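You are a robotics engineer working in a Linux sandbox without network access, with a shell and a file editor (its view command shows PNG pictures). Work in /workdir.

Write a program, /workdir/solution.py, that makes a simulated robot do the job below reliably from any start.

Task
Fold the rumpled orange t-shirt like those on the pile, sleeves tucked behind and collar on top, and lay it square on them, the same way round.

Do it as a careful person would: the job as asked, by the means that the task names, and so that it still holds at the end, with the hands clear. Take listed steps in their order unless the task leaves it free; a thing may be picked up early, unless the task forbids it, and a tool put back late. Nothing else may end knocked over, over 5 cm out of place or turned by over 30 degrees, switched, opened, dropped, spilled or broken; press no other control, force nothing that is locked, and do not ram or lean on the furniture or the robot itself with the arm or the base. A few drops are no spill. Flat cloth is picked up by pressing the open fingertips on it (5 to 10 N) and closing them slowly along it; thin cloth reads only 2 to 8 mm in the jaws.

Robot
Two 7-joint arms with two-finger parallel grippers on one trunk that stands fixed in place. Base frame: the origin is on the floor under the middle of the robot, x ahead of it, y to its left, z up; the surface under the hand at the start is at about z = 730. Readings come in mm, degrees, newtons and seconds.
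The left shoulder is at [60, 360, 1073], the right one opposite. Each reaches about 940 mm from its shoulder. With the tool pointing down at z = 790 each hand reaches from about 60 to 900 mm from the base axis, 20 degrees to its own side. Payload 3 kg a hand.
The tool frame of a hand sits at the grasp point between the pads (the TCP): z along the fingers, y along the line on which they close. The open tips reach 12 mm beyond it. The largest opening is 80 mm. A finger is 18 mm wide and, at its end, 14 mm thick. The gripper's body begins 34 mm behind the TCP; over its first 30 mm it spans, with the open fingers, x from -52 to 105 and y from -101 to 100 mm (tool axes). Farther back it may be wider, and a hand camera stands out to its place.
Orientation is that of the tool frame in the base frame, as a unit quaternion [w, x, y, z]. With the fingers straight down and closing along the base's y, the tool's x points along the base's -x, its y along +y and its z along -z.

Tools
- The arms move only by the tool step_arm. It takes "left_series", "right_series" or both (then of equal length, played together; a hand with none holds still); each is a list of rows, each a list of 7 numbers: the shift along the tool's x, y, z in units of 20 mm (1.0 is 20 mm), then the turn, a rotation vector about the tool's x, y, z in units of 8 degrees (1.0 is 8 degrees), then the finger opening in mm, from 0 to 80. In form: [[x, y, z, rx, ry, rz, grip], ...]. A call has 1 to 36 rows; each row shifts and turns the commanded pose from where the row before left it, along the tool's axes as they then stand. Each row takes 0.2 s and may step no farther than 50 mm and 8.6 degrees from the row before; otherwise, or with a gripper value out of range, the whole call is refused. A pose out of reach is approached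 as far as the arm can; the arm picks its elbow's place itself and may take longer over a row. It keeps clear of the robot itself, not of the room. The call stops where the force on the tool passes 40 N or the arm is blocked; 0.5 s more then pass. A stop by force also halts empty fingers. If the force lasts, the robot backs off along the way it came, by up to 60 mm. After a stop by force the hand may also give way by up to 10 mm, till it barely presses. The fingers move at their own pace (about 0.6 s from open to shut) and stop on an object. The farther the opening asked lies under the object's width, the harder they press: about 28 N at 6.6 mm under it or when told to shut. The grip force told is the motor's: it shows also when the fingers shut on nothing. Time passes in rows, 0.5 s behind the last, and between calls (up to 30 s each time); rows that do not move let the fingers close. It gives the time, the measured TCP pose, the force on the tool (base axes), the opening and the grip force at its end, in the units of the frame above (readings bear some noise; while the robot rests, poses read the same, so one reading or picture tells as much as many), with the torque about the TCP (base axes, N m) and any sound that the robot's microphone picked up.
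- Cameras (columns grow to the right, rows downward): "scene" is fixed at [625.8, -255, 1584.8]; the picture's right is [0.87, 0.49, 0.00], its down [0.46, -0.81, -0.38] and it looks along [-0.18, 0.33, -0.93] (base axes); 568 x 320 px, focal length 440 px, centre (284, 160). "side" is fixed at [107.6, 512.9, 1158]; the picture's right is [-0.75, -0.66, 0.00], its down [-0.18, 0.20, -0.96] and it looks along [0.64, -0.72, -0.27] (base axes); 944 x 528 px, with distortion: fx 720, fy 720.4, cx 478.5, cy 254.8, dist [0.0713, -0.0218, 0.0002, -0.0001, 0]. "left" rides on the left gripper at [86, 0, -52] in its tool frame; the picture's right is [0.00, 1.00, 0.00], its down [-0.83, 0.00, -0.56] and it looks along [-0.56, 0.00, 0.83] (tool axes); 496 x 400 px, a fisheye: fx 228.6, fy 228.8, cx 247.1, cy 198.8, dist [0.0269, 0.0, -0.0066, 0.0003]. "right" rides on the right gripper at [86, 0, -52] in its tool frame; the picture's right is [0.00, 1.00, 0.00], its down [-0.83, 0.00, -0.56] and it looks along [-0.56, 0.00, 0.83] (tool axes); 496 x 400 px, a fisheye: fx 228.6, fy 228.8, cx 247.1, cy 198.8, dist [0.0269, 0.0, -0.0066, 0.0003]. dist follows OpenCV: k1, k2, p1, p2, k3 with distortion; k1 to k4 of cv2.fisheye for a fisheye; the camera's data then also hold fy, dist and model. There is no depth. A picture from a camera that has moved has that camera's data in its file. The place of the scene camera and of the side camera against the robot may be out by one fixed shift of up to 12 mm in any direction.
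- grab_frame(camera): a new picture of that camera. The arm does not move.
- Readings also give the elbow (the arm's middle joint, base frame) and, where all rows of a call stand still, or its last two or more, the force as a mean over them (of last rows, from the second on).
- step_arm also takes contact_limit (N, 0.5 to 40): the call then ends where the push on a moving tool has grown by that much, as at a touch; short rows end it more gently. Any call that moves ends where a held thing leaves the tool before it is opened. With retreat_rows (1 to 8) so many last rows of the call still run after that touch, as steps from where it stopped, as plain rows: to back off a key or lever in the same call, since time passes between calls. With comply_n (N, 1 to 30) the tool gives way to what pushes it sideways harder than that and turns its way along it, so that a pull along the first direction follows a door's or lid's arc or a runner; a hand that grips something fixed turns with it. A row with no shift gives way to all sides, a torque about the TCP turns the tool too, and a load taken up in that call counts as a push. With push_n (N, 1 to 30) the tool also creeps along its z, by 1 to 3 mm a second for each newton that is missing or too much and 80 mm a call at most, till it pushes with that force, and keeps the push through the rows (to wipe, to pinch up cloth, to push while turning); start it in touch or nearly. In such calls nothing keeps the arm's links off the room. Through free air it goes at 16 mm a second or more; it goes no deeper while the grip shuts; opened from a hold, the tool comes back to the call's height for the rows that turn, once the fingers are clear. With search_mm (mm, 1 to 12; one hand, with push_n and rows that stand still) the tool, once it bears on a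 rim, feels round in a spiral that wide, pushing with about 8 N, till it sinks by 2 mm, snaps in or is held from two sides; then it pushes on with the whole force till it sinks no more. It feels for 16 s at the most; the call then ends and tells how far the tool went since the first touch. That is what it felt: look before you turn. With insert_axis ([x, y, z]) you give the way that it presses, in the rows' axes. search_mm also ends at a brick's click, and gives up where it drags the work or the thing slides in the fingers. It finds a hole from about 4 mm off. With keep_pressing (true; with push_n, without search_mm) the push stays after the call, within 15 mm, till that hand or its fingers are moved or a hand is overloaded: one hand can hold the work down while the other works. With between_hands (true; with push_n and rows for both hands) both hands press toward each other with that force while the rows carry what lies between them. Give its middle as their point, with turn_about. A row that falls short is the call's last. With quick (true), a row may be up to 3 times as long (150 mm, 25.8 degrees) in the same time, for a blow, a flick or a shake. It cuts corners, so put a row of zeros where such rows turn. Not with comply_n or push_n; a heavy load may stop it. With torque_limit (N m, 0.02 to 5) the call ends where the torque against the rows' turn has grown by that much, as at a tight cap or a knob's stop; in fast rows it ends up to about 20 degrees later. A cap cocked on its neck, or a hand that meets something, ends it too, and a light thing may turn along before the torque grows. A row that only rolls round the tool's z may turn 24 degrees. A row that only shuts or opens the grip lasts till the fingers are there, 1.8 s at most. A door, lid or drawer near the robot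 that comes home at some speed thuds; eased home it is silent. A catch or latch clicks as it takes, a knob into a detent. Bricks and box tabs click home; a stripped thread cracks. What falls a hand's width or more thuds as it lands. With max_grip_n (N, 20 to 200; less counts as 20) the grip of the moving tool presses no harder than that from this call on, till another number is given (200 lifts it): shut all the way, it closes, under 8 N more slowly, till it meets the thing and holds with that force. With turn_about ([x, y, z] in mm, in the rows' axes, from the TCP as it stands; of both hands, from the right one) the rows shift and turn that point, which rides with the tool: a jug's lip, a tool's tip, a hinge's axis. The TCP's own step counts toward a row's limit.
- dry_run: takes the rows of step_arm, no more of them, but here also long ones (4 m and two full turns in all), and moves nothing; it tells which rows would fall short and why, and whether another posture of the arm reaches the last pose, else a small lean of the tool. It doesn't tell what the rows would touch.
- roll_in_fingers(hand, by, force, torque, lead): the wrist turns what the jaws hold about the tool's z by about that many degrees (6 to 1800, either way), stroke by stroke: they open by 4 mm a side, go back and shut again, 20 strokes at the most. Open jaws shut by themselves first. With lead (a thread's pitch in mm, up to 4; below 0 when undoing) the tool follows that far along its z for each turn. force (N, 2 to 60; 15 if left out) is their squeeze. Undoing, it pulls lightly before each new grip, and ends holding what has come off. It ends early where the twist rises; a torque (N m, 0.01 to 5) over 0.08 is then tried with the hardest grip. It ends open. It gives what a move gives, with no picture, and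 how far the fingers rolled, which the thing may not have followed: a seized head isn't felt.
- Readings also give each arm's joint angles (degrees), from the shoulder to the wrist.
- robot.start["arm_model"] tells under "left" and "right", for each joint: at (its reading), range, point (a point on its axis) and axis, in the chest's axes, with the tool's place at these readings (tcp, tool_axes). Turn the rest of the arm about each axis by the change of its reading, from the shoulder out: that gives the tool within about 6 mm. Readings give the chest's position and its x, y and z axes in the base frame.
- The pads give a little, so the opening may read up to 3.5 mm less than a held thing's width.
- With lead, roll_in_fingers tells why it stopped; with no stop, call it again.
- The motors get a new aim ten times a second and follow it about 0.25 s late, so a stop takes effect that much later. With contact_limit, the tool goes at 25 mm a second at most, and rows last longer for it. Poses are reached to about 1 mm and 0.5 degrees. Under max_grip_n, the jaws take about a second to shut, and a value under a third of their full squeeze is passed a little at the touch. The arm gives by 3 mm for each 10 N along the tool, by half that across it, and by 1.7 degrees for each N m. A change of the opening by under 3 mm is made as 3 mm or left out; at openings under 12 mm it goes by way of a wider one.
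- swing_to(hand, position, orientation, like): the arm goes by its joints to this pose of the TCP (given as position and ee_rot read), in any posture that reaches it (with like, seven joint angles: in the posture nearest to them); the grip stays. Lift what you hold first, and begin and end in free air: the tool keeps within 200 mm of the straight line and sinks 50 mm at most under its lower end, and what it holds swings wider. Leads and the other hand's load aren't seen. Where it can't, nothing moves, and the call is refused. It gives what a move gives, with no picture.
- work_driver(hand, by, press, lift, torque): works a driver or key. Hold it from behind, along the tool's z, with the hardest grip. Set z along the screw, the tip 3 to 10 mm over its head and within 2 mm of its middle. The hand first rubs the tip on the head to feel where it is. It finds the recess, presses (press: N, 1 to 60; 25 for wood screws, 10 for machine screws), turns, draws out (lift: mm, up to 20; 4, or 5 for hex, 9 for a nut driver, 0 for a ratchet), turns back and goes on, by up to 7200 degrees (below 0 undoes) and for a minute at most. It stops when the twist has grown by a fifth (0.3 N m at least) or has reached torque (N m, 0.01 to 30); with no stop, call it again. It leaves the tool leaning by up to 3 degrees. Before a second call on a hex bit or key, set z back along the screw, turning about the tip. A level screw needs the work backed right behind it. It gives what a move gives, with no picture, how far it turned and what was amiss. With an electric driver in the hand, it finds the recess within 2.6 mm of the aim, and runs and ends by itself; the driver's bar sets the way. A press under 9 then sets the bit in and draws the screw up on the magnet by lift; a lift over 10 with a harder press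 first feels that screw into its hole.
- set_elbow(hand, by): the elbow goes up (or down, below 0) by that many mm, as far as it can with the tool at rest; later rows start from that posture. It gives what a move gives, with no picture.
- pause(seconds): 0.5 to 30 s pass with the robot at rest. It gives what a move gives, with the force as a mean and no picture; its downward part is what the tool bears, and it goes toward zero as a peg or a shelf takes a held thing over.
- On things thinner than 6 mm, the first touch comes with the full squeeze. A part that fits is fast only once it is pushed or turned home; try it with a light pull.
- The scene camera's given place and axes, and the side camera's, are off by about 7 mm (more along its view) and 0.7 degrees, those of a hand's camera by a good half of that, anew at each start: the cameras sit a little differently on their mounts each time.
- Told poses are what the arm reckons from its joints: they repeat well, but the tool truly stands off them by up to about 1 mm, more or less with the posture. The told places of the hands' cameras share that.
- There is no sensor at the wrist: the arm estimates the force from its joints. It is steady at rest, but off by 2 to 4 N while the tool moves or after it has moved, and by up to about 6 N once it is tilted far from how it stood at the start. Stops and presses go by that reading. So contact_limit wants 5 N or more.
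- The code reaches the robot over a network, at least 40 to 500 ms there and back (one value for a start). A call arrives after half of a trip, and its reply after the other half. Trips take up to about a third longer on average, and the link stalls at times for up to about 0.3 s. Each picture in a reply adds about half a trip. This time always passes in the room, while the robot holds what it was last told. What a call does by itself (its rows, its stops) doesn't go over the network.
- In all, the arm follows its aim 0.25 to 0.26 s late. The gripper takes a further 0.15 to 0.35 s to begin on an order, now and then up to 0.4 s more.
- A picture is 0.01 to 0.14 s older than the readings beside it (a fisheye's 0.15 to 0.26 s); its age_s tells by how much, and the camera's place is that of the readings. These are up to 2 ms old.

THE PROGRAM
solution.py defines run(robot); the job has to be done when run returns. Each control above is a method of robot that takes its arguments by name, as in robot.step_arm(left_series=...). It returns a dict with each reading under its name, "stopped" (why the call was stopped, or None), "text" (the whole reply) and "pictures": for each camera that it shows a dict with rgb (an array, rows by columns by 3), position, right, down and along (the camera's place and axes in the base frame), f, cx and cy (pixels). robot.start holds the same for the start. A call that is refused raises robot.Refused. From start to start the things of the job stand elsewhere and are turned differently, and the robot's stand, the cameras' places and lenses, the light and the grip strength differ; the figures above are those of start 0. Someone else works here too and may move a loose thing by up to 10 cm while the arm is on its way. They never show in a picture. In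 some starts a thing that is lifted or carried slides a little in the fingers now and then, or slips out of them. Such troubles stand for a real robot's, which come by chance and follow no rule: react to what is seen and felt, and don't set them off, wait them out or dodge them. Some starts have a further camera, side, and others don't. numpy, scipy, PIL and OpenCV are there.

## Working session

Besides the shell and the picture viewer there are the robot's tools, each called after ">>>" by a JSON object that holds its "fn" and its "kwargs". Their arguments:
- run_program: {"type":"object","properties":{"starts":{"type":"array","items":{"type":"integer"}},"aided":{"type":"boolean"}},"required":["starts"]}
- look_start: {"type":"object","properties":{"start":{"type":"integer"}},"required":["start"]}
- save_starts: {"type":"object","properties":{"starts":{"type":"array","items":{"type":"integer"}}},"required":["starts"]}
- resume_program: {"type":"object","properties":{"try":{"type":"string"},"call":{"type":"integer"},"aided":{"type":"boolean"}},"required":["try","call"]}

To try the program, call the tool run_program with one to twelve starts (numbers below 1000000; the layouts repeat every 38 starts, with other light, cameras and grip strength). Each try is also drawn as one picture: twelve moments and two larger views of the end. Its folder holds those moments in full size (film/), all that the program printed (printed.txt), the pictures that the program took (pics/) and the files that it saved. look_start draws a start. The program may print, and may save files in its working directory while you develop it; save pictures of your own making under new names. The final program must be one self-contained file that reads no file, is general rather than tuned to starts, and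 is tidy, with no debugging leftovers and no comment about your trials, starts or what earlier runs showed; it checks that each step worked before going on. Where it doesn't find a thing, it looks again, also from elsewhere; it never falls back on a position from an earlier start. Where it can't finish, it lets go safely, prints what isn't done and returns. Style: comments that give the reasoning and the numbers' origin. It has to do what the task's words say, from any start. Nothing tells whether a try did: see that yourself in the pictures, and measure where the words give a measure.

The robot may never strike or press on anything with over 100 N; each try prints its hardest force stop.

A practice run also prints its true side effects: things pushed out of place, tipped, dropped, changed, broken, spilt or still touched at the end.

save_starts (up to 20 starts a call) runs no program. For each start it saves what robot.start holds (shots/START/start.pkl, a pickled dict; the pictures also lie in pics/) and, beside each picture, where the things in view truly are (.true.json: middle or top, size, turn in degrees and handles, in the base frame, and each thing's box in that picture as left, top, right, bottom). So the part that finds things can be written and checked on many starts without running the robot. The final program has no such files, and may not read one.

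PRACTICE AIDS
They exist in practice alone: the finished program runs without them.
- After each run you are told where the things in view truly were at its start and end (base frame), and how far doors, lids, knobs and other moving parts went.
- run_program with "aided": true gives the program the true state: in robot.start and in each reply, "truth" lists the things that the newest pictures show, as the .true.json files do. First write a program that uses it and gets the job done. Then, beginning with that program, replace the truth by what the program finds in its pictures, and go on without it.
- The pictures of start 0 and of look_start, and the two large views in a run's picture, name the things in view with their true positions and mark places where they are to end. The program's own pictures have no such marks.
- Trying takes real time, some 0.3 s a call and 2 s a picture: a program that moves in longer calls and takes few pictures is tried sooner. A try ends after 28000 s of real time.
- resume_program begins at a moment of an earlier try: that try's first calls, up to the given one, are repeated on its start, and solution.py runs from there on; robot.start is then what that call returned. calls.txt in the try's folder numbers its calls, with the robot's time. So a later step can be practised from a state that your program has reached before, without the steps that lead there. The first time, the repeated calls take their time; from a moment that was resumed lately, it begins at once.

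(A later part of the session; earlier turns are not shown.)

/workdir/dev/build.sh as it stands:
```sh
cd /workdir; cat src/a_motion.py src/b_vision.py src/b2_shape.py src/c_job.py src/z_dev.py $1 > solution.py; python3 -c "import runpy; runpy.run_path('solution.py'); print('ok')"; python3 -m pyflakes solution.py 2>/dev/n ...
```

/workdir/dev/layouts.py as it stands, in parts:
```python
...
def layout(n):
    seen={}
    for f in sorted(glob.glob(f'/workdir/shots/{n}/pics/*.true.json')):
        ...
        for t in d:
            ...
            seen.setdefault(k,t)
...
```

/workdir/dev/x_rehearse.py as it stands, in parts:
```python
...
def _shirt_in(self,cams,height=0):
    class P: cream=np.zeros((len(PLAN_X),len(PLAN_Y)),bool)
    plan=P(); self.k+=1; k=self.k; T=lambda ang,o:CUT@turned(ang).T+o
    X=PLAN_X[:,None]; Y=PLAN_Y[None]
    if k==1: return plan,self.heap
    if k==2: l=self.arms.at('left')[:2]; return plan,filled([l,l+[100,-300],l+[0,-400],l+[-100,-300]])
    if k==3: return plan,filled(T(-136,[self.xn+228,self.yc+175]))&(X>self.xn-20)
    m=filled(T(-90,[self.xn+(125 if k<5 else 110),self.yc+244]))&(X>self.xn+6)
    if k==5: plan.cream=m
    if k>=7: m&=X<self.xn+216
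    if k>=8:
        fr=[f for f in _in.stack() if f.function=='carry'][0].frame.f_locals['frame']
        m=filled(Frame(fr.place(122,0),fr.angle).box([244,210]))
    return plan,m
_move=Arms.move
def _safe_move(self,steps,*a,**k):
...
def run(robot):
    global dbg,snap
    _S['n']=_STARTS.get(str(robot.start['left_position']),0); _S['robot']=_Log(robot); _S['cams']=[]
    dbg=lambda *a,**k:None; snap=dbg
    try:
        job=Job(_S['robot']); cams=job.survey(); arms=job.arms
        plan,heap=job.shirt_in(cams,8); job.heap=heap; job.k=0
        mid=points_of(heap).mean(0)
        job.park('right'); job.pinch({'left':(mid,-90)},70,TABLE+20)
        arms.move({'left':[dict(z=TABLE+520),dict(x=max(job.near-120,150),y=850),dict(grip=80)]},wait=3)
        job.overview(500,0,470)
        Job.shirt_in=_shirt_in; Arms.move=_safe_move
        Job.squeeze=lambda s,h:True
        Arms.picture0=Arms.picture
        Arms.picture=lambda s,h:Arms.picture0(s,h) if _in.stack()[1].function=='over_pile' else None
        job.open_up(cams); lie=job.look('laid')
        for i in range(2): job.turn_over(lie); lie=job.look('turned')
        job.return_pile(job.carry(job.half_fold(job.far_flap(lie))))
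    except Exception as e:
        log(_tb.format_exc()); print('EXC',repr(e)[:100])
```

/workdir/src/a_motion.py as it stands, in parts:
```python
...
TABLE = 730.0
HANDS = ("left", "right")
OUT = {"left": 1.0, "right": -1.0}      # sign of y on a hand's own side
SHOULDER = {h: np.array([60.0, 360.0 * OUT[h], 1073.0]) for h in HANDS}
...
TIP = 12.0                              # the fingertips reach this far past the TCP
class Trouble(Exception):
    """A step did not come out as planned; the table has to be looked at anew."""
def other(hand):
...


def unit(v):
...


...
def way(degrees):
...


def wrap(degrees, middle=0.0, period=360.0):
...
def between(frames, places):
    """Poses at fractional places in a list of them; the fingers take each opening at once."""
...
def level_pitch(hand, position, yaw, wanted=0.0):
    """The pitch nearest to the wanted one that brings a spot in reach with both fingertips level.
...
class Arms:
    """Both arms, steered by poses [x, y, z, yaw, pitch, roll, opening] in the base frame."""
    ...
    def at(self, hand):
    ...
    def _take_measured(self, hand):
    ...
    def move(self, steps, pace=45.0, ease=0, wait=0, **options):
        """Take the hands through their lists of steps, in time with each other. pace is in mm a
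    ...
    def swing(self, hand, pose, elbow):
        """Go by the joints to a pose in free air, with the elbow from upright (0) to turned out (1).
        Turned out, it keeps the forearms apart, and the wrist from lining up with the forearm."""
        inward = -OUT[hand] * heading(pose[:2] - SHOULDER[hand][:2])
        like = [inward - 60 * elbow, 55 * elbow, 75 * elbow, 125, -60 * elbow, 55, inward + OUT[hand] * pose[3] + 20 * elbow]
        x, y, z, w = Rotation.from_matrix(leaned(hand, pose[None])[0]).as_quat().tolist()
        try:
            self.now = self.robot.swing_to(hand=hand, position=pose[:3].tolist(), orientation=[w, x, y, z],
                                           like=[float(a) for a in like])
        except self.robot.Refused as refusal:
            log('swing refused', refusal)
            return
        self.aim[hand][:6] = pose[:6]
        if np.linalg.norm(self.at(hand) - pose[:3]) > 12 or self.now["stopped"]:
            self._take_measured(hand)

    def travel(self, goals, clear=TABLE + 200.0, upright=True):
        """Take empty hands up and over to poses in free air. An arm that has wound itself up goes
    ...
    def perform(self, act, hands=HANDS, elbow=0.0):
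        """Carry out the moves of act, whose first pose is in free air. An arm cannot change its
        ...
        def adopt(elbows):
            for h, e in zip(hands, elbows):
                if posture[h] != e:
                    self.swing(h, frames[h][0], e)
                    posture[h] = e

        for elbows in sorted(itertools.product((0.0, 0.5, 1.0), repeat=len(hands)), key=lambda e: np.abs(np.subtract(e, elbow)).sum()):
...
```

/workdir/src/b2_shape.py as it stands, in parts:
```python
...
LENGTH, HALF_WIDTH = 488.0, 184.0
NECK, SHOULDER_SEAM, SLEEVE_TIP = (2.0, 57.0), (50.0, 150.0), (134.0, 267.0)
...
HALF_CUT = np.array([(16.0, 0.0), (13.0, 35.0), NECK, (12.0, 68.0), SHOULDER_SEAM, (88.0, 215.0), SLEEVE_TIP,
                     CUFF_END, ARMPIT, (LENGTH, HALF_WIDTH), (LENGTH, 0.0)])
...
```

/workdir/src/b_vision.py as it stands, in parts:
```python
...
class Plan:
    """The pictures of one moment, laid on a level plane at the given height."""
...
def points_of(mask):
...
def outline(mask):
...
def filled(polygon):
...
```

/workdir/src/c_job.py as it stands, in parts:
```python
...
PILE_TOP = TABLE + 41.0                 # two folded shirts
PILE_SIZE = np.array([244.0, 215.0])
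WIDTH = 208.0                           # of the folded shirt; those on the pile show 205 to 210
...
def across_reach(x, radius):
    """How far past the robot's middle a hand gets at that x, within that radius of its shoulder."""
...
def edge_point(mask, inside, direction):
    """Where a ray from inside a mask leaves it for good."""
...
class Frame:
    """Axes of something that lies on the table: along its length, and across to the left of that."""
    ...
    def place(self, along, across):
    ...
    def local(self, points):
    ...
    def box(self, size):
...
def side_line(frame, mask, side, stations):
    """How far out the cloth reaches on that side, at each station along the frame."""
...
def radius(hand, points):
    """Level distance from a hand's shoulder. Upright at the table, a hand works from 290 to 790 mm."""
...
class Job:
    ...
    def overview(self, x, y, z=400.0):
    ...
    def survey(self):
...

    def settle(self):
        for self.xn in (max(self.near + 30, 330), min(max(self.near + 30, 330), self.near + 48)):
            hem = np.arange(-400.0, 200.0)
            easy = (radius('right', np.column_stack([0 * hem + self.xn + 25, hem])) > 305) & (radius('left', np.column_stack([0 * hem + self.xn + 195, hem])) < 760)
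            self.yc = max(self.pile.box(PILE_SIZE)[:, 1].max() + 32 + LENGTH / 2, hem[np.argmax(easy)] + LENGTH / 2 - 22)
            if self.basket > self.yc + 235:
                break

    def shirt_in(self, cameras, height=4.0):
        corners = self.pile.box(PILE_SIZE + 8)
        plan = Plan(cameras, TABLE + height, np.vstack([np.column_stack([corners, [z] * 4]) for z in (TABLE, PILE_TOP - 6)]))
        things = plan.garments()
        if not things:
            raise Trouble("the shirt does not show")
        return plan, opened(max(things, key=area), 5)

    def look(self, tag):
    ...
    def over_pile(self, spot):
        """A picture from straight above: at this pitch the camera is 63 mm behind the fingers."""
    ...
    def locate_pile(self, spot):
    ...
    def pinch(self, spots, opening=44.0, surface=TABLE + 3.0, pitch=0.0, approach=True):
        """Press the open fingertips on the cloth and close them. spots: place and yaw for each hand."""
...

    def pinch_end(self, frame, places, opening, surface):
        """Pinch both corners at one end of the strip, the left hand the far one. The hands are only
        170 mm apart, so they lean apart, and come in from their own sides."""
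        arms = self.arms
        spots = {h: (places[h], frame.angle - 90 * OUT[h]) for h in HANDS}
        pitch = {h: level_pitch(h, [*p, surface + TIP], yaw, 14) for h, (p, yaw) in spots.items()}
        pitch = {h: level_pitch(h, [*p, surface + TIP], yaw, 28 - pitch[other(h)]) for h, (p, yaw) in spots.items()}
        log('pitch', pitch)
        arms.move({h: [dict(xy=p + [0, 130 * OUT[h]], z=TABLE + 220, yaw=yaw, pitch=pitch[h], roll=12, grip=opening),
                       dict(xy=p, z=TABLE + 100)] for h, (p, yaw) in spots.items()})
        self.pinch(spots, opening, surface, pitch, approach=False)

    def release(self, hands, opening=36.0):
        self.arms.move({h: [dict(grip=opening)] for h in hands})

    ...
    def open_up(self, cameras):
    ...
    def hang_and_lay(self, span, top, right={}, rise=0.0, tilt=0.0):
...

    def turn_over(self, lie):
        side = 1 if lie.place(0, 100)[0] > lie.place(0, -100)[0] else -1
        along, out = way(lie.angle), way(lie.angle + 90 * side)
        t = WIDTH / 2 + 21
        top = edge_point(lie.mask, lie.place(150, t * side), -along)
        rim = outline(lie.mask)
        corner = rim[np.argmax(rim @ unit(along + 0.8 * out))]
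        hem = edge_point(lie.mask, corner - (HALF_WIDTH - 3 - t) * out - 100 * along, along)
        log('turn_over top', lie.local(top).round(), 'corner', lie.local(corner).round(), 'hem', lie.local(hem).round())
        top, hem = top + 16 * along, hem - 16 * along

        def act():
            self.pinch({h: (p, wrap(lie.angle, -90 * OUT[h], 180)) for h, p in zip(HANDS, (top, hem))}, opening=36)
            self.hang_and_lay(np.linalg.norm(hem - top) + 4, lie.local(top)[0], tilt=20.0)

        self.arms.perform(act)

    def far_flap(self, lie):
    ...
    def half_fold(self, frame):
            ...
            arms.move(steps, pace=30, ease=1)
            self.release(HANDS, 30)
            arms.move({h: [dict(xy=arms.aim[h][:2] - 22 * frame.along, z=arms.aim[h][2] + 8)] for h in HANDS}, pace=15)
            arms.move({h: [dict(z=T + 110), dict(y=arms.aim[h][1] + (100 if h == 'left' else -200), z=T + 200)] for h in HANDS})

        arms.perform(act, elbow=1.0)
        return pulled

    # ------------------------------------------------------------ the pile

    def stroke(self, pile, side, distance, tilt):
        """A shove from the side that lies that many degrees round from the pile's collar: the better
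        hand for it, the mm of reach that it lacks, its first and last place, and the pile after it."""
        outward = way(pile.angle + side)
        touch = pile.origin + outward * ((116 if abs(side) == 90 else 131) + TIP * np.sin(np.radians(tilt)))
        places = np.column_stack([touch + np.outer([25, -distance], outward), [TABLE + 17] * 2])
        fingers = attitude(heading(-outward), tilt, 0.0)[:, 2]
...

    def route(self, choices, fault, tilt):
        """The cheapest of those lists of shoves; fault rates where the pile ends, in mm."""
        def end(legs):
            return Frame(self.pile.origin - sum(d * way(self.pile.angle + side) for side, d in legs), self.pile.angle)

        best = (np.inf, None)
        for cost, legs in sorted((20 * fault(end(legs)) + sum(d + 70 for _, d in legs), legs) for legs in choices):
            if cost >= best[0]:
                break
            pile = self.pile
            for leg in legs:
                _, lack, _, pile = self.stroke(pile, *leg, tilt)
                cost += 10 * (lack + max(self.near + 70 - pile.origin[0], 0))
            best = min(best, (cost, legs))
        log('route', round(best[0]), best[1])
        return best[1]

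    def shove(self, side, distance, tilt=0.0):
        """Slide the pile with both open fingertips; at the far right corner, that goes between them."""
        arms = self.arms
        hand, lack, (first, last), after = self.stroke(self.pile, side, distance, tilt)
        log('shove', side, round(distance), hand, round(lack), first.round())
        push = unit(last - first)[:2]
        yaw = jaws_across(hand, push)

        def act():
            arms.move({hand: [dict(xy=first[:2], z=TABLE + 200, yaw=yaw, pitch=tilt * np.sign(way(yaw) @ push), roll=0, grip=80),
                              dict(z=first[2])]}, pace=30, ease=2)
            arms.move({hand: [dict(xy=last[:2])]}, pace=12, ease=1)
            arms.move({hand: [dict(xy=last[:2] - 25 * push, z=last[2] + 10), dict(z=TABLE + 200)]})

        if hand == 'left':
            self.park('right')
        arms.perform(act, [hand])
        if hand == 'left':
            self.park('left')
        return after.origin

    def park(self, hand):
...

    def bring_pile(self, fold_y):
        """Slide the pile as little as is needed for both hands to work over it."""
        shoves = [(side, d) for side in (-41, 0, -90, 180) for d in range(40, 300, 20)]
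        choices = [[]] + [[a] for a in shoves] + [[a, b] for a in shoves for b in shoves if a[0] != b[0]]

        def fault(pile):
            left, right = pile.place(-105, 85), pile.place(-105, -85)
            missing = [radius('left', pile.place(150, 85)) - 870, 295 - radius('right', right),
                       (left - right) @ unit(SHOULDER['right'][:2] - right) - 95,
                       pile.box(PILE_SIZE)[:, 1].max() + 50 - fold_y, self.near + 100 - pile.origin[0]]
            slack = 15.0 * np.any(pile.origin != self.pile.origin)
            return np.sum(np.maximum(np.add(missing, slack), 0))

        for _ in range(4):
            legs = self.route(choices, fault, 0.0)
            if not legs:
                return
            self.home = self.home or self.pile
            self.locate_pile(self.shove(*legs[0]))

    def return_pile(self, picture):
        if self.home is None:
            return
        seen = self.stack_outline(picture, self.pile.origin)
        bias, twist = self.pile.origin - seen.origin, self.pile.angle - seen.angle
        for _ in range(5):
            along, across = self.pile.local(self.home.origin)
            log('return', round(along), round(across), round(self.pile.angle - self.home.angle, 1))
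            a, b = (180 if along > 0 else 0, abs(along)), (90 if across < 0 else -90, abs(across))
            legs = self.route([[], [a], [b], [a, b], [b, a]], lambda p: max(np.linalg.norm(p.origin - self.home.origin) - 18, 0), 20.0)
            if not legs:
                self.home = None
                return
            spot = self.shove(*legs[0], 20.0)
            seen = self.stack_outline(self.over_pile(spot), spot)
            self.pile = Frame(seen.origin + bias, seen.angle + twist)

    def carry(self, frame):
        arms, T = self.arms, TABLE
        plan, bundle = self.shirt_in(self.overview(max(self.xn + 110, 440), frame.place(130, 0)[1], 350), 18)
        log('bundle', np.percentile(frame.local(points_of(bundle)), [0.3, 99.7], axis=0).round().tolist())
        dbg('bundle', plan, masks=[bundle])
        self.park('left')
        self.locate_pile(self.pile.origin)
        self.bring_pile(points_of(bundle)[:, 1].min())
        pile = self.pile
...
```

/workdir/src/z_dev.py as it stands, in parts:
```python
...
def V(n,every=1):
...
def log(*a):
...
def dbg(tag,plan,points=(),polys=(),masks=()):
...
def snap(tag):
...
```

View /workdir/view/a.jpg

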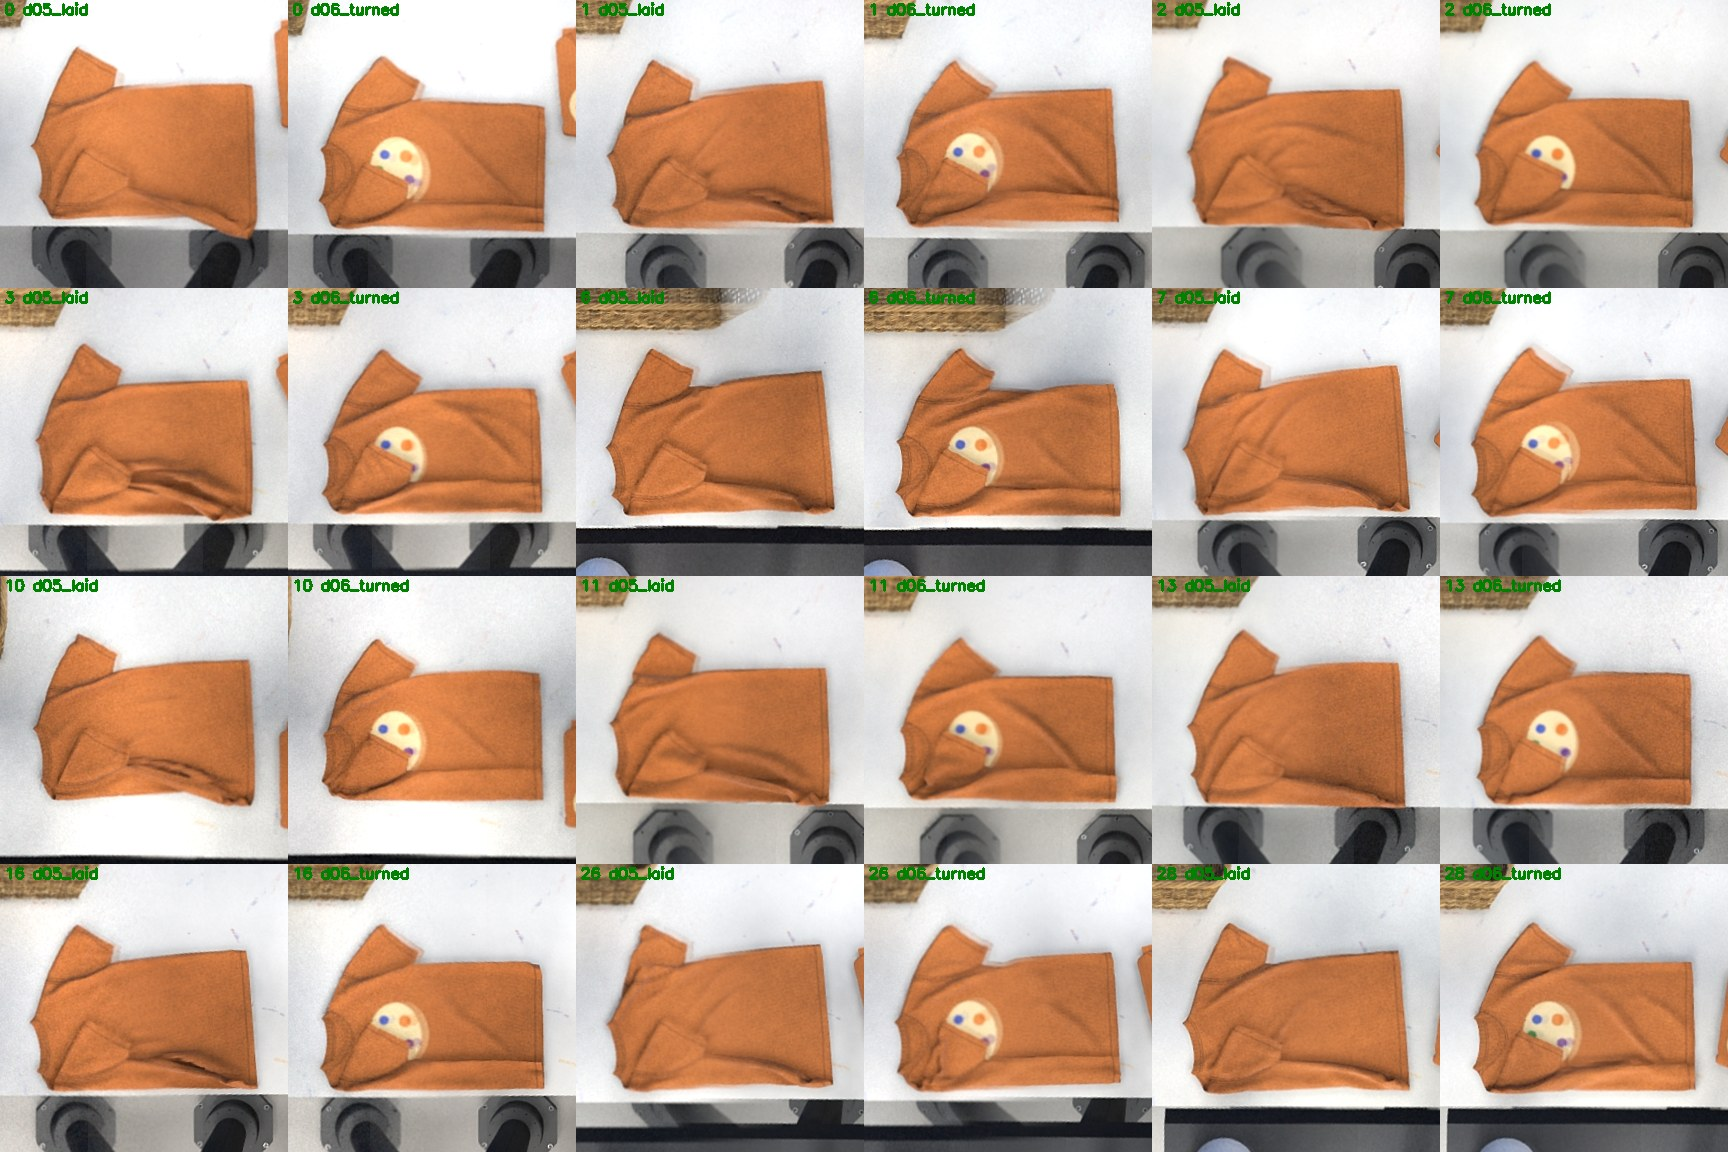

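```bash
cd /workdir && python3 - <<'EOF'
import re
s=open('src/c_job.py').read()

# ---- settle
a=s.index("    def settle(self):"); b=s.index("    def shirt_in(")
s=s[:a]+'''    def settle(self):
        """Choose where the shirt is laid: its near edge xn and its middle yc, clear of the pile."""
        self.xn = max(self.near + 30, 330)
        left = self.pile.box(PILE_SIZE)[:, 1].max()
        brought = self.after(self.way_in(across_reach(self.xn + WIDTH - 10, 815) - LENGTH / 2))
        self.yc = max(left + 32 + LENGTH / 2, brought.box(PILE_SIZE)[:, 1].max() + 25 + LENGTH / 2, 10)
        if self.basket < self.yc + 235:
            self.xn = min(self.xn, self.near + 48)

'''+s[b:]

# ---- pinch_end -> pinch_pair
a=s.index("    def pinch_end("); b=s.index("    def release(")
s=s[:a]+'''    def pinch_pair(self, frame, places, opening, surface):
        """Pinch both sides of the strip. The hands are only 170 mm apart, so they lean apart, with
        their cameras outward, and come in from their own sides."""
        arms = self.arms
        spots = {h: (places[h], frame.angle - 90 * OUT[h]) for h in HANDS}
        pitch = {h: level_pitch(h, [*p, surface + TIP], yaw, 14) for h, (p, yaw) in spots.items()}
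        pitch = {h: level_pitch(h, [*p, surface + TIP], yaw, 28 - pitch[other(h)]) for h, (p, yaw) in spots.items()}
        log('pitch', pitch)
        arms.move({h: [dict(xy=p + [0, 130 * OUT[h]], z=TABLE + 220, yaw=yaw, pitch=pitch[h], roll=0, grip=opening),
                       dict(xy=p, z=TABLE + 100)] for h, (p, yaw) in spots.items()})
        self.pinch(spots, opening, surface, pitch, approach=False)

'''+s[b:]

# ---- turn_over .. half_fold
a=s.index("    def turn_over("); b=s.index("    # ------------------------------------------------------------ the pile")
s=s[:a]+'''    def long_line(self, lie, out_top, out_hem):
        """The ends of a line down the shirt's far side, that far from its middle line at the shoulder
        and at the hem. They are measured off the collar's tip and the hem's corner, as pleats may lie between."""
        side = 1 if lie.place(0, 100)[0] > lie.place(0, -100)[0] else -1
        along, out = way(lie.angle), way(lie.angle + 90 * side)
        rim = outline(lie.mask)
        down, aside = (lie.local(rim) * [1, side]).T
        tip = np.argmin(np.where((aside > 15) & (aside < 105), down, np.inf))
        wanted = np.hypot(np.interp(out_top, HALF_CUT[2:6, 1], HALF_CUT[2:6, 0]) - NECK[0], out_top - NECK[1])
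        top = rim[np.argmin(np.where(aside > aside[tip], abs(np.linalg.norm(rim - rim[tip], axis=1) - wanted), np.inf))]
        corner = rim[np.argmax(rim @ unit(along + 0.8 * out))]
        hem = edge_point(lie.mask, corner - (HALF_WIDTH - 3 - out_hem) * out - 100 * along, along)
        log('line tip', lie.local(rim[tip]).round(), 'top', lie.local(top).round(), 'corner', lie.local(corner).round(), 'hem', lie.local(hem).round())
        return top + 16 * along, hem - 16 * along

    def turn_over(self, lie):
        top, hem = self.long_line(lie, WIDTH / 2 + 21, WIDTH / 2 + 21)

        def act():
            self.pinch({h: (p, wrap(lie.angle, -90 * OUT[h], 180)) for h, p in zip(HANDS, (top, hem))}, opening=36)
            self.hang_and_lay(np.linalg.norm(hem - top) + 4, lie.local(top)[0] - 16, tilt=20.0)

        self.arms.perform(act)

    def fold_sides(self, lie):
        """Hang the shirt by the line of its far fold and lay it down in a zigzag: the near side face down,
        then the middle back over it, face up, with the far side trailing under."""
        arms, T = self.arms, TABLE
        top, hem = self.long_line(lie, WIDTH / 2 + 4, WIDTH / 2 - 1)
        y = {'left': self.yc + LENGTH / 2 - lie.local(top)[0]}
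        y['right'] = y['left'] - np.linalg.norm(hem - top) - 4
        xs = self.xn + 10
        turn, bulge, lean = (212, 190)[V(2)], (0, 15)[V(2, 2)], (0, 15, 30)[V(3, 4)]
        log('zigzag', turn, bulge, lean)

        def act():
            self.pinch({h: (p, wrap(lie.angle, -90 * OUT[h], 180)) for h, p in zip(HANDS, (top, hem))}, opening=36)
            x0 = xs + 385 - turn + 12
            arms.move({h: [dict(z=T + 130), dict(x=x0 - 40, y=y[h], z=T + 425, yaw=-90 * OUT[h], pitch=0), dict(x=x0)] for h in HANDS}, ease=2, wait=4)
            if arms.script is None: snap('hang')
            arms.move({h: [dict(x=x0 - 5, z=T + 385), dict(x=xs, z=T + turn)] for h in HANDS}, pace=30, ease=2, wait=1)
            arms.move({h: [dict(x=xs + 94 + bulge * 0.7, z=T + (turn + 24) / 2 + bulge * 0.7, roll=-lean / 2 * OUT[h]),
                           dict(x=xs + WIDTH - 20, z=T + 24, roll=-lean * OUT[h])] for h in HANDS}, pace=25, ease=2)
            self.release(HANDS, 30)
            arms.move({h: [dict(x=xs + WIDTH - 2, z=T + 26), dict(x=xs + WIDTH + 10, z=T + 60)] for h in HANDS}, pace=15)

        arms.perform(act)

    def measure_strip(self):
        """The strip's frame: from its middle toward the collar."""
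        plan, strip = self.shirt_in(self.overview(max(self.xn + 110, 440), self.yc), 10)
        frame = Frame(points_of(strip).mean(0), 90.0)
        stations = np.array([-200.0, -140.0, -70.0, 0.0, 70.0, 130.0, 180.0])
        for _ in range(2):
            far, near = (side_line(frame, strip, side, stations) for side in (-1, 1))
            slope, offset = np.polyfit(stations, (near + far) / 2, 1)
            frame = Frame(frame.place(0, offset), frame.angle + np.degrees(slope))
        along = frame.local(points_of(strip))[:, 0]
        hem, collar = np.percentile(along, [1.0, 99.9]) - [5, 0]
        frame = Frame(frame.place((hem + collar) / 2, 0), frame.angle)
        prints = [(frame.local(p).round().tolist(), round(a - frame.angle, 1)) for p, a in plan.prints()]
        log('strip', frame.origin.round(), round(frame.angle, 1), 'length', round(collar - hem), 'near', near.round().tolist(), 'far', far.round().tolist(), 'widths', (near - far).round().tolist(), 'print', prints)
        dbg('strip', plan, [frame.origin], masks=[strip])
        return frame, strip

'''+s[b:]

# ---- route / bring_pile
a=s.index("    def route("); b=s.index("    def shove(")
s=s[:a]+'''    def after(self, legs):
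        return Frame(self.pile.origin - sum(d * way(self.pile.angle + side) for side, d in legs), self.pile.angle)

    def route(self, choices, fault, tilt):
        """The cheapest of those lists of shoves; fault rates where the pile ends, in mm."""
        best = (np.inf, None)
        for cost, legs in sorted((20 * fault(self.after(legs)) + sum(d + 70 for _, d in legs), legs) for legs in choices):
            if cost >= best[0]:
                break
            pile = self.pile
            for leg in legs:
                _, lack, _, pile = self.stroke(pile, *leg, tilt)
                cost += 10 * (lack + max(self.near + 70 - pile.origin[0], 0))
            best = min(best, (cost, legs))
        log('route', round(best[0]), best[1])
        return best[1]

'''+s[b:]
a=s.index("    def bring_pile("); b=s.index("    def return_pile(")
s=s[:a]+'''    def way_in(self, strip_y):
        """The shoves that slide the pile as little as is needed for both hands to work over it."""
        shoves = [(side, d) for side in (-41, 0, -90, 180) for d in range(40, 300, 20)]
        choices = [[]] + [[a] for a in shoves] + [[a, b] for a in shoves for b in shoves if a[0] != b[0]]

        def fault(pile):
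            left, right = pile.place(-105, 85), pile.place(-105, -85)
            missing = [radius('left', pile.place(125, 85)) - 870, 295 - radius('right', right),
                       (left - right) @ unit(SHOULDER['right'][:2] - right) - 95,
                       pile.box(PILE_SIZE)[:, 1].max() + 5 - strip_y, self.near + 100 - pile.origin[0]]
            slack = 15.0 * np.any(pile.origin != self.pile.origin)
            return np.sum(np.maximum(np.add(missing, slack), 0))

        return self.route(choices, fault, 0.0)

    def bring_pile(self, strip_y):
        self.park('left')
        self.locate_pile(self.pile.origin)
        for _ in range(4):
            legs = self.way_in(strip_y)
            if not legs:
                return
            self.home = self.home or self.pile
            self.locate_pile(self.shove(*legs[0]))

'''+s[b:]

a=s.index("    def carry(")
s=s[:a]+'''    def carry(self, frame, strip):
        """Lift the strip by its middle, so that it hangs folded in two, and lay that on the pile with
        the hem's half leading: it comes to lie under the collar's."""
        arms, T, Z, pile = self.arms, TABLE, PILE_TOP, self.pile
        opening = (44, 56)[V(2, 3)]
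        sides = {h: side_line(frame, strip, OUT[h], [-20, 0, 20]).mean() for h in HANDS}
        half = max((sides['left'] - sides['right']) / 2 - 20, 82)
        start = frame.place(0, (sides['left'] + sides['right']) / 2)

        def both(middle, z, angle, roll=0.0):
            return {h: dict(xy=middle + half * OUT[h] * way(angle + 90), z=z, yaw=angle - 90 * OUT[h], roll=roll * OUT[h]) for h in HANDS}

        def follow(stops, **options):
            arms.move({h: [stop[h] for stop in stops] for h in HANDS}, **options)

        def act():
            self.pinch_pair(frame, {h: p['xy'] for h, p in both(start, T, frame.angle).items()}, opening, T + 5)
            first = 122
            over = pile.place(first, 0)
            turn = [both(start + k * (over - start), Z + 285, frame.angle + k * wrap(pile.angle - frame.angle)) for k in np.linspace(0, 1, 7)]
            follow(turn, pace=30, ease=2, wait=4)
            if arms.script is None: snap('carry')
            tilt = min((0, 15, 30)[V(3)], max(radius('right', pile.place(-100, -85)) - 310, 0) / 4)
            follow([both(pile.place(s, 0), Z + z, pile.angle, tilt * k) for s, z, k in ((first - 4, 255, 0), (-66, 65, 0.7), (-106, 26, 1))], pace=22, ease=1)
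            if arms.script is None: snap('placed')
            self.release(HANDS, 36)
            follow([both(pile.place(-128, 0), Z + 30, pile.angle, tilt), both(pile.place(-138, 0), Z + 130, pile.angle, tilt / 2)], pace=20)
            arms.move({h: [dict(y=arms.aim[h][1] + 120 * OUT[h], z=T + 260, roll=0)] for h in HANDS})

        arms.perform(act, elbow=0.0)
        self.park('left')
        picture = self.over_pile(pile.origin)
        dbg('end', Plan([picture], T + 62), polys=[pile.box(PILE_SIZE)])
        snap('end')
        return picture


def run(robot):
    job = Job(robot)
    job.open_up(job.survey())
    lie = job.look('laid')
    for _ in range(3):
        if lie.score < 380:
            raise Trouble("not open")
        if lie.face_up:
            break
        job.turn_over(lie)
        lie = job.look('turned')
    job.fold_sides(lie)
    frame, strip = job.measure_strip()
    job.bring_pile(points_of(strip)[:, 1].min())
    job.return_pile(job.carry(*job.measure_strip()))
'''
open('src/c_job.py','w').write(s)

s=open('src/a_motion.py').read()
s=s.replace('''            log('swing refused', refusal)
            return
        self.aim[hand][:6] = pose[:6]
        if np.linalg.norm(self.at(hand) - pose[:3]) > 12 or self.now["stopped"]:
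            self._take_measured(hand)
''','''            log('swing refused', refusal)
            return False
        self.aim[hand][:6] = pose[:6]
        if np.linalg.norm(self.at(hand) - pose[:3]) > 12 or self.now["stopped"]:
            self._take_measured(hand)
        return True
''')
s=s.replace('''                if posture[h] != e:
                    self.swing(h, frames[h][0], e)
                    posture[h] = e
''','''                if posture[h] != e and self.swing(h, frames[h][0], e):
                    posture[h] = e
''')
open('src/a_motion.py','w').write(s)

s=open('dev/x_rehearse.py').read()
a=s.index("    m=filled(T(-90"); b=s.index("_move=Arms.move")
s=s[:a]+'''    m=filled(T(-90,[self.xn+(125 if k<5 else 110),self.yc+244]))&(X>self.xn+6)
    if k==5: plan.cream=m
    if k>=6: m&=X<self.xn+216
    plan.prints=lambda:[]
    return plan,m
'''+s[b:]
s=s.replace('''        for i in range(2): job.turn_over(lie); lie=job.look('turned')
        job.return_pile(job.carry(job.half_fold(job.far_flap(lie))))''','''        job.turn_over(lie); lie=job.look('turned')
        job.fold_sides(lie); frame,strip=job.measure_strip(); job.bring_pile(points_of(strip)[:,1].min())
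        job.return_pile(job.carry(*job.measure_strip()))''')
open('dev/x_rehearse.py','w').write(s)
EOF
sh dev/build.sh dev/x_rehearse.py && for n in 0 1 2 3 6 7 10 11 13 16 21 26 28; do python3 dev/fake2.py $n 2>&1 | cut -c1-330; done
```

```text
ok
0 | route 210 [(-41, 140)] | near 340 yc 113.60308617077618 xn 370 | route 210 [(-41, 140)] | route 0 [] | route 338 [(90, np.float64(91.84826405867103)), (180, np.float64(105.6593412311881))] | route 176 [(180, np.float64(105.65934123118807))] | route 0 []
1 | route 419 [(-90, 160)] | near 432 yc 184.12689807684166 xn 462 | route 419 [(-90, 160)] | route 0 [] | route 230 [(90, np.float64(160.0))] | route 0 []
2 | route 1883 [(0, 80)] | near 456 yc 254.7501219150846 xn 486 | route 173 [(0, 80)] | route 0 [] | route 150 [(180, np.float64(80.00000000000006))] | route 0 []
3 | route 190 [(-90, 120)] | near 280 yc 102.06543077089106 xn 328 | route 190 [(-90, 120)] | route 0 [] | route 190 [(90, np.float64(120.00000000000001))] | route 0 []
6 | route 270 [(-90, 200)] | near 186 yc 53.01346172661948 xn 234 | route 270 [(-90, 200)] | route 0 [] | route 270 [(90, np.float64(200.0))] | route 0 []
7 | route 210 [(-41, 140)] | near 386 yc 236.12804224582516 xn 416 | route 210 [(-41, 140)] | route 0 [] | route 338 [(90, np.float64(91.848264058671)), (180, np.float64(105.65934123118807))] | route 176 [(180, np.float64(105.65934123118807))] | route 0 []
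10 | route 353 [(-90, 120), (180, 80)] | near 190 yc 187.38632931886917 xn 238 | route 353 [(-90, 120), (180, 80)] | route 163 [(180, 80)] | route 0 [] | route 340 [(0, np.float64(79.99999999999997)), (90, np.float64(120.00000000000001))] | route 190 [(90, np.float64(120.0))] | route 0 []
11 | route 3626 [(0, 220)] | near 488 yc 223.4761407051093 xn 518 | route 1710 [(0, 240)] | route 0 [] | route 310 [(180, np.float64(240.00000000000003))] | route 0 []
13 | route 330 [(-90, 260)] | near 335 yc 69.89143066700609 xn 365 | route 330 [(-90, 260)] | route 0 [] | route 330 [(90, np.float64(260.0))] | route 0 []
16 | route 190 [(-90, 120)] | near 384 yc 74.5945442334276 xn 414 | route 190 [(-90, 120)] | route 0 [] | route 190 [(90, np.float64(119.99999999999999))] | route 0 []
21 | route 496 [(-90, 140), (-41, 60)] | near 450 yc 162.8971228588498 xn 480 | route 496 [(-90, 140), (-41, 60)] | route 286 [(-41, 60)] | route 0 [] | route 365 [(90, np.float64(179.36354173943045)), (180, np.float64(45.28257481336634))] | route 115 [(180, np.float64(45.282574813366345))] | route 0 []
26 | route 0 [] | near 240 yc 158.05191112417788 xn 288 | route 0 []
28 | route 190 [(-90, 120)] | near 190 yc 307.8938054467074 xn 238 | route 190 [(-90, 120)] | route 0 [] | route 190 [(90, np.float64(120.0))] | route 0 []
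```

```bash
cd /workdir && sh dev/build.sh && cat > /tmp/lay.py <<'EOF'
import sys,runpy,numpy as np,os
sys.path.insert(0,'/workdir/dev'); from layouts import layout
os.chdir('/tmp/f')
g=runpy.run_path('/workdir/solution.py'); G=g['run'].__globals__; G.update(g); J=G['Job']; F=G['Frame']; radius=G['radius']
near=[340,432,456,280,324,380,186,386,296,342,190,488,300,335,240,336,384,190,240,404,386,450,390,284,290,246,240,294,190,238,388,342,390,406,400,336,382,346]
for n in range(38):
    L=layout(n); P=L['folded orange t-shirt761']
    s=J.__new__(J); s.near=near[n]; s.pile=F(P['centre'][:2],P['yaw']+90); s.basket=s.pile.box(G['PILE_SIZE'])[:,1].max()+480; s.settle()
    H=L['orange t-shirt']
    print(n,'near',s.near,'xn',s.xn,'yc',round(s.yc),'pileleft',round(s.pile.box(G['PILE_SIZE'])[:,1].max()),'Rfar',round(radius('right',[s.xn+198,s.yc])),'Lnear',round(radius('left',[s.xn+30,s.yc])),'heap',np.round(H['centre'][:2]),np.round(H['size'][:2]),round(H['yaw']))
EOF
python3 /tmp/lay.py
```

```text
okTraceback (most recent call last):
  File "/tmp/lay.py", line 10, in <module>
    print(n,'near',s.near,'xn',s.xn,'yc',round(s.yc),'pileleft',round(s.pile.box(G['PILE_SIZE'])[:,1].max()),'Rfar',round(radius('right',[s.xn+198,s.yc])),'Lnear',round(radius('left',[s.xn+30,s.yc])),'heap',np.round(H['centre'][:2]),np.round(H['size'][:2]),round(H['yaw']))
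                                                                                                                                                                                                                                                  ~^^^^^^^^
KeyError: 'size'
```

>>> {"fn": "run_program", "kwargs": {"starts": [0,1,2,3,6,7,10,11,13,16,26,28], "aided": true}}

```text
start 0: the program ran to its end; ended at 238 s after 97 calls; force stops 1, the hardest at 40 N; side effects: shirt pile was pushed out of place; shirt is still touched; picture: runs/016_start0/film.png
truly, at the start (base frame, mm): orange t-shirt middle [641.0, -54.0, 756.0], its own corners (two of the hem, then the upper outer ends) [[585.0, -73.0, 736.0], [614.0, -28.0, 732.0], [649.0, -88.0, 731.0], [650.0, 91.0, 737.0]], the middle of its top edge [684.0, -19.0, 732.0], 20% lying open; folded orange t-shirt middle [686.0, -355.0, 761.0], turned -89.0 degrees; folded orange t-shirt middle [684.0, -363.0, 740.0], turned -92.0 degrees
truly, at the end (base frame, mm): orange t-shirt middle [529.0, -364.0, 785.0], its own corners (two of the hem, then the upper outer ends) [[610.0, -275.0, 799.0], [602.0, -465.0, 739.0], [629.0, -404.0, 776.0], [571.0, -364.0, 777.0]], the middle of its top edge [634.0, -307.0, 780.0], 30% lying open; folded orange t-shirt middle [534.0, -356.0, 761.0], turned -83.0 degrees; folded orange t-shirt middle [544.0, -358.0, 740.0], turned -86.0 degrees
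EXC Trouble('a move fell short: stopped in row 8 (right hand): the force on the tool passed its limit at

start 1: the program ran to its end; ended at 227 s after 98 calls; force stops 0; side effects: shirt pile was pushed out of place; picture: runs/016_start1/film.png
truly, at the start (base frame, mm): orange t-shirt middle [646.0, -4.0, 756.0], its own corners (two of the hem, then the upper outer ends) [[600.0, -43.0, 736.0], [611.0, 10.0, 732.0], [665.0, -33.0, 731.0], [600.0, 134.0, 737.0]], the middle of its top edge [672.0, 44.0, 732.0], 20% lying open; folded orange t-shirt middle [703.0, -377.0, 761.0], turned -59.0 degrees; folded orange t-shirt middle [706.0, -384.0, 740.0], turned -62.0 degrees
truly, at the end (base frame, mm): orange t-shirt middle [590.0, 192.0, 740.0], its own corners (two of the hem, then the upper outer ends) [[569.0, -58.0, 732.0], [635.0, -57.0, 735.0], [544.0, 311.0, 738.0], [614.0, 286.0, 731.0]], the middle of its top edge [579.0, 405.0, 735.0], 46% lying open; folded orange t-shirt middle [618.0, -239.0, 761.0], turned -56.0 degrees; folded orange t-shirt middle [620.0, -245.0, 740.0], turned -58.0 degrees
EXC Trouble('a move fell short: stopped in row 4 (left hand): the arm was blocked (arm near the other ar

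start 2: the program ran to its end; ended at 234 s after 98 calls; force stops 0; side effects: shirt pile was pushed out of place; picture: runs/016_start2/film.png
truly, at the start (base frame, mm): orange t-shirt middle [684.0, 121.0, 756.0], its own corners (two of the hem, then the upper outer ends) [[643.0, 77.0, 736.0], [648.0, 130.0, 732.0], [706.0, 94.0, 731.0], [621.0, 253.0, 737.0]], the middle of its top edge [704.0, 172.0, 732.0], 20% lying open; folded orange t-shirt middle [668.0, -204.0, 761.0], turned -118.0 degrees; folded orange t-shirt middle [662.0, -206.0, 740.0], turned -121.0 degrees
truly, at the end (base frame, mm): orange t-shirt middle [575.0, 270.0, 739.0], its own corners (two of the hem, then the upper outer ends) [[504.0, 22.0, 732.0], [606.0, 22.0, 731.0], [530.0, 385.0, 745.0], [546.0, 374.0, 731.0]], the middle of its top edge [575.0, 482.0, 732.0], 53% lying open; folded orange t-shirt middle [593.0, -162.0, 761.0], turned -119.0 degrees; folded orange t-shirt middle [594.0, -168.0, 740.0], turned -121.0 degrees
EXC Trouble('a move fell short: stopped in row 4 (left hand): the arm was blocked (arm near the other ar

start 3: the program ran to its end; ended at 136 s after 59 calls; force stops 0; side effects: none; picture: runs/016_start3/film.png
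truly, at the start (base frame, mm): orange t-shirt middle [551.0, -83.0, 756.0], its own corners (two of the hem, then the upper outer ends) [[493.0, -95.0, 736.0], [528.0, -54.0, 732.0], [554.0, -117.0, 731.0], [578.0, 61.0, 737.0]], the middle of its top edge [598.0, -53.0, 732.0], 20% lying open; folded orange t-shirt middle [583.0, -421.0, 761.0], turned -72.0 degrees; folded orange t-shirt middle [585.0, -422.0, 740.0], turned -74.0 degrees; wash basket middle [845.0, 360.0, 795.0], turned -90.0 degrees
truly, at the end (base frame, mm): orange t-shirt middle [454.0, 113.0, 739.0], its own corners (two of the hem, then the upper outer ends) [[423.0, -138.0, 732.0], [482.0, -134.0, 738.0], [403.0, 235.0, 739.0], [446.0, 185.0, 731.0]], the middle of its top edge [442.0, 331.0, 732.0], 47% lying open
EXC Trouble('no cloth where it should lie')

start 6: the program ran to its end; ended at 236 s after 100 calls; force stops 0; side effects: none; picture: runs/016_start6/film.png
truly, at the start (base frame, mm): orange t-shirt middle [441.0, -205.0, 756.0], its own corners (two of the hem, then the upper outer ends) [[393.0, -241.0, 736.0], [407.0, -189.0, 732.0], [458.0, -235.0, 731.0], [403.0, -63.0, 737.0]], the middle of its top edge [470.0, -158.0, 732.0], 21% lying open; folded orange t-shirt middle [484.0, -540.0, 761.0], turned -80.0 degrees; folded orange t-shirt middle [486.0, -541.0, 740.0], turned -83.0 degrees
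truly, at the end (base frame, mm): orange t-shirt middle [491.0, -521.0, 787.0], its own corners (two of the hem, then the upper outer ends) [[519.0, -423.0, 751.0], [567.0, -563.0, 785.0], [544.0, -533.0, 783.0], [551.0, -461.0, 791.0]], the middle of its top edge [620.0, -506.0, 799.0], 32% lying open; folded orange t-shirt middle [482.0, -538.0, 761.0], turned -81.0 degrees; folded orange t-shirt middle [486.0, -529.0, 740.0], turned -83.0 degrees

start 7: the program ran to its end; ended at 150 s after 64 calls; force stops 0; side effects: none; picture: runs/016_start7/film.png
truly, at the start (base frame, mm): orange t-shirt middle [606.0, -45.0, 756.0], its own corners (two of the hem, then the upper outer ends) [[546.0, -48.0, 736.0], [587.0, -13.0, 732.0], [603.0, -80.0, 731.0], [654.0, 93.0, 737.0]], the middle of its top edge [656.0, -23.0, 732.0], 20% lying open; folded orange t-shirt middle [614.0, -321.0, 761.0], turned -121.0 degrees; folded orange t-shirt middle [609.0, -323.0, 740.0], turned -123.0 degrees
truly, at the end (base frame, mm): orange t-shirt middle [524.0, 224.0, 745.0], its own corners (two of the hem, then the upper outer ends) [[461.0, -5.0, 741.0], [599.0, -5.0, 737.0], [516.0, 362.0, 734.0], [584.0, 303.0, 733.0]], the middle of its top edge [533.0, 427.0, 732.0], 37% lying open
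EXC Trouble('no cloth where it should lie')

start 10: the program ran to its end; ended at 275 s after 124 calls; force stops 0; side effects: none; picture: runs/016_start10/film.png
truly, at the start (base frame, mm): orange t-shirt middle [430.0, 43.0, 756.0], its own corners (two of the hem, then the upper outer ends) [[376.0, 18.0, 736.0], [400.0, 66.0, 732.0], [441.0, 10.0, 731.0], [422.0, 189.0, 737.0]], the middle of its top edge [468.0, 83.0, 732.0], 21% lying open; folded orange t-shirt middle [381.0, -311.0, 761.0], turned -93.0 degrees; wash basket middle [745.0, 560.0, 795.0], turned -90.0 degrees; folded orange t-shirt middle [378.0, -322.0, 740.0], turned -96.0 degrees
truly, at the end (base frame, mm): orange t-shirt middle [385.0, -298.0, 788.0], its own corners (two of the hem, then the upper outer ends) [[476.0, -223.0, 776.0], [452.0, -415.0, 757.0], [451.0, -302.0, 778.0], [442.0, -283.0, 783.0]], the middle of its top edge [508.0, -282.0, 772.0], 30% lying open; folded orange t-shirt middle [387.0, -304.0, 761.0], turned -88.0 degrees; folded orange t-shirt middle [388.0, -309.0, 740.0], turned -90.0 degrees

start 11: the program ran to its end; ended at 136 s after 62 calls; force stops 1, the hardest at 40 N; side effects: shirt pile is still touched; picture: runs/016_start11/film.png
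truly, at the start (base frame, mm): orange t-shirt middle [741.0, 81.0, 756.0], its own corners (two of the hem, then the upper outer ends) [[696.0, 42.0, 736.0], [706.0, 94.0, 732.0], [761.0, 52.0, 731.0], [693.0, 219.0, 737.0]], the middle of its top edge [767.0, 130.0, 732.0], 20% lying open; folded orange t-shirt middle [801.0, -301.0, 761.0], turned -118.0 degrees; folded orange t-shirt middle [795.0, -303.0, 740.0], turned -121.0 degrees
truly, at the end (base frame, mm): orange t-shirt middle [633.0, 244.0, 741.0], its own corners (two of the hem, then the upper outer ends) [[598.0, -12.0, 732.0], [677.0, 12.0, 734.0], [597.0, 383.0, 744.0], [676.0, 317.0, 731.0]], the middle of its top edge [603.0, 452.0, 735.0], 48% lying open; folded orange t-shirt middle [800.0, -301.0, 761.0], turned -118.0 degrees; folded orange t-shirt middle [795.0, -303.0, 740.0], turned -121.0 degrees
EXC Trouble('a move fell short: stopped in row 8 (right hand): the force on the tool passed its limit at

start 13: the program ran to its end; ended at 236 s after 101 calls; force stops 0; side effects: none; picture: runs/016_start13/film.png
truly, at the start (base frame, mm): orange t-shirt middle [615.0, -205.0, 756.0], its own corners (two of the hem, then the upper outer ends) [[558.0, -219.0, 736.0], [591.0, -177.0, 732.0], [620.0, -239.0, 731.0], [635.0, -60.0, 737.0]], the middle of its top edge [661.0, -173.0, 732.0], 20% lying open; folded orange t-shirt middle [650.0, -586.0, 761.0], turned -74.0 degrees; folded orange t-shirt middle [652.0, -588.0, 740.0], turned -77.0 degrees
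truly, at the end (base frame, mm): orange t-shirt middle [658.0, -565.0, 787.0], its own corners (two of the hem, then the upper outer ends) [[715.0, -464.0, 782.0], [743.0, -624.0, 774.0], [712.0, -551.0, 775.0], [725.0, -503.0, 779.0]], the middle of its top edge [775.0, -532.0, 757.0], 30% lying open; folded orange t-shirt middle [655.0, -581.0, 761.0], turned -75.0 degrees; folded orange t-shirt middle [657.0, -572.0, 740.0], turned -75.0 degrees

start 16: the program ran to its end; ended at 261 s after 109 calls; force stops 0; side effects: none; picture: runs/016_start16/film.png
truly, at the start (base frame, mm): orange t-shirt middle [721.0, -154.0, 756.0], its own corners (two of the hem, then the upper outer ends) [[661.0, -153.0, 736.0], [704.0, -121.0, 732.0], [716.0, -189.0, 731.0], [779.0, -20.0, 737.0]], the middle of its top edge [773.0, -136.0, 732.0], 20% lying open; folded orange t-shirt middle [568.0, -424.0, 761.0], turned -89.0 degrees; folded orange t-shirt middle [566.0, -433.0, 740.0], turned -92.0 degrees
truly, at the end (base frame, mm): orange t-shirt middle [560.0, -423.0, 787.0], its own corners (two of the hem, then the upper outer ends) [[637.0, -354.0, 783.0], [633.0, -490.0, 777.0], [647.0, -424.0, 778.0], [614.0, -374.0, 788.0]], the middle of its top edge [676.0, -406.0, 773.0], 29% lying open; folded orange t-shirt middle [566.0, -418.0, 761.0], turned -88.0 degrees; folded orange t-shirt middle [572.0, -422.0, 740.0], turned -89.0 degrees

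start 26: the program ran to its end; ended at 186 s after 87 calls; force stops 0; side effects: none; picture: runs/016_start26/film.png
truly, at the start (base frame, mm): orange t-shirt middle [557.0, 51.0, 756.0], its own corners (two of the hem, then the upper outer ends) [[499.0, 35.0, 736.0], [531.0, 79.0, 732.0], [562.0, 17.0, 731.0], [573.0, 197.0, 737.0]], the middle of its top edge [601.0, 85.0, 732.0], 20% lying open; folded orange t-shirt middle [479.0, -245.0, 761.0], turned -80.0 degrees; folded orange t-shirt middle [481.0, -246.0, 740.0], turned -83.0 degrees
truly, at the end (base frame, mm): orange t-shirt middle [471.0, -247.0, 789.0], its own corners (two of the hem, then the upper outer ends) [[546.0, -175.0, 778.0], [559.0, -285.0, 778.0], [529.0, -220.0, 793.0], [536.0, -227.0, 780.0]], the middle of its top edge [589.0, -219.0, 773.0], 28% lying open; folded orange t-shirt middle [479.0, -245.0, 761.0], turned -80.0 degrees; folded orange t-shirt middle [481.0, -246.0, 740.0], turned -83.0 degrees

start 28: the program ran to its end; ended at 207 s after 103 calls; force stops 0; side effects: shirt pile was pushed out of place; picture: runs/016_start28/film.png
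truly, at the start (base frame, mm): orange t-shirt middle [441.0, 58.0, 756.0], its own corners (two of the hem, then the upper outer ends) [[381.0, 55.0, 736.0], [422.0, 90.0, 732.0], [438.0, 23.0, 731.0], [490.0, 195.0, 737.0]], the middle of its top edge [491.0, 80.0, 732.0], 20% lying open; folded orange t-shirt middle [391.0, -209.0, 761.0], turned -102.0 degrees; folded orange t-shirt middle [388.0, -221.0, 740.0], turned -105.0 degrees
truly, at the end (base frame, mm): orange t-shirt middle [358.0, 312.0, 738.0], its own corners (two of the hem, then the upper outer ends) [[339.0, 54.0, 732.0], [387.0, 66.0, 731.0], [309.0, 448.0, 743.0], [424.0, 416.0, 731.0]], the middle of its top edge [328.0, 529.0, 736.0], 49% lying open; wash basket middle [745.0, 560.0, 795.0], turned -90.0 degrees
EXC Trouble('a move fell short: out of reach')
```

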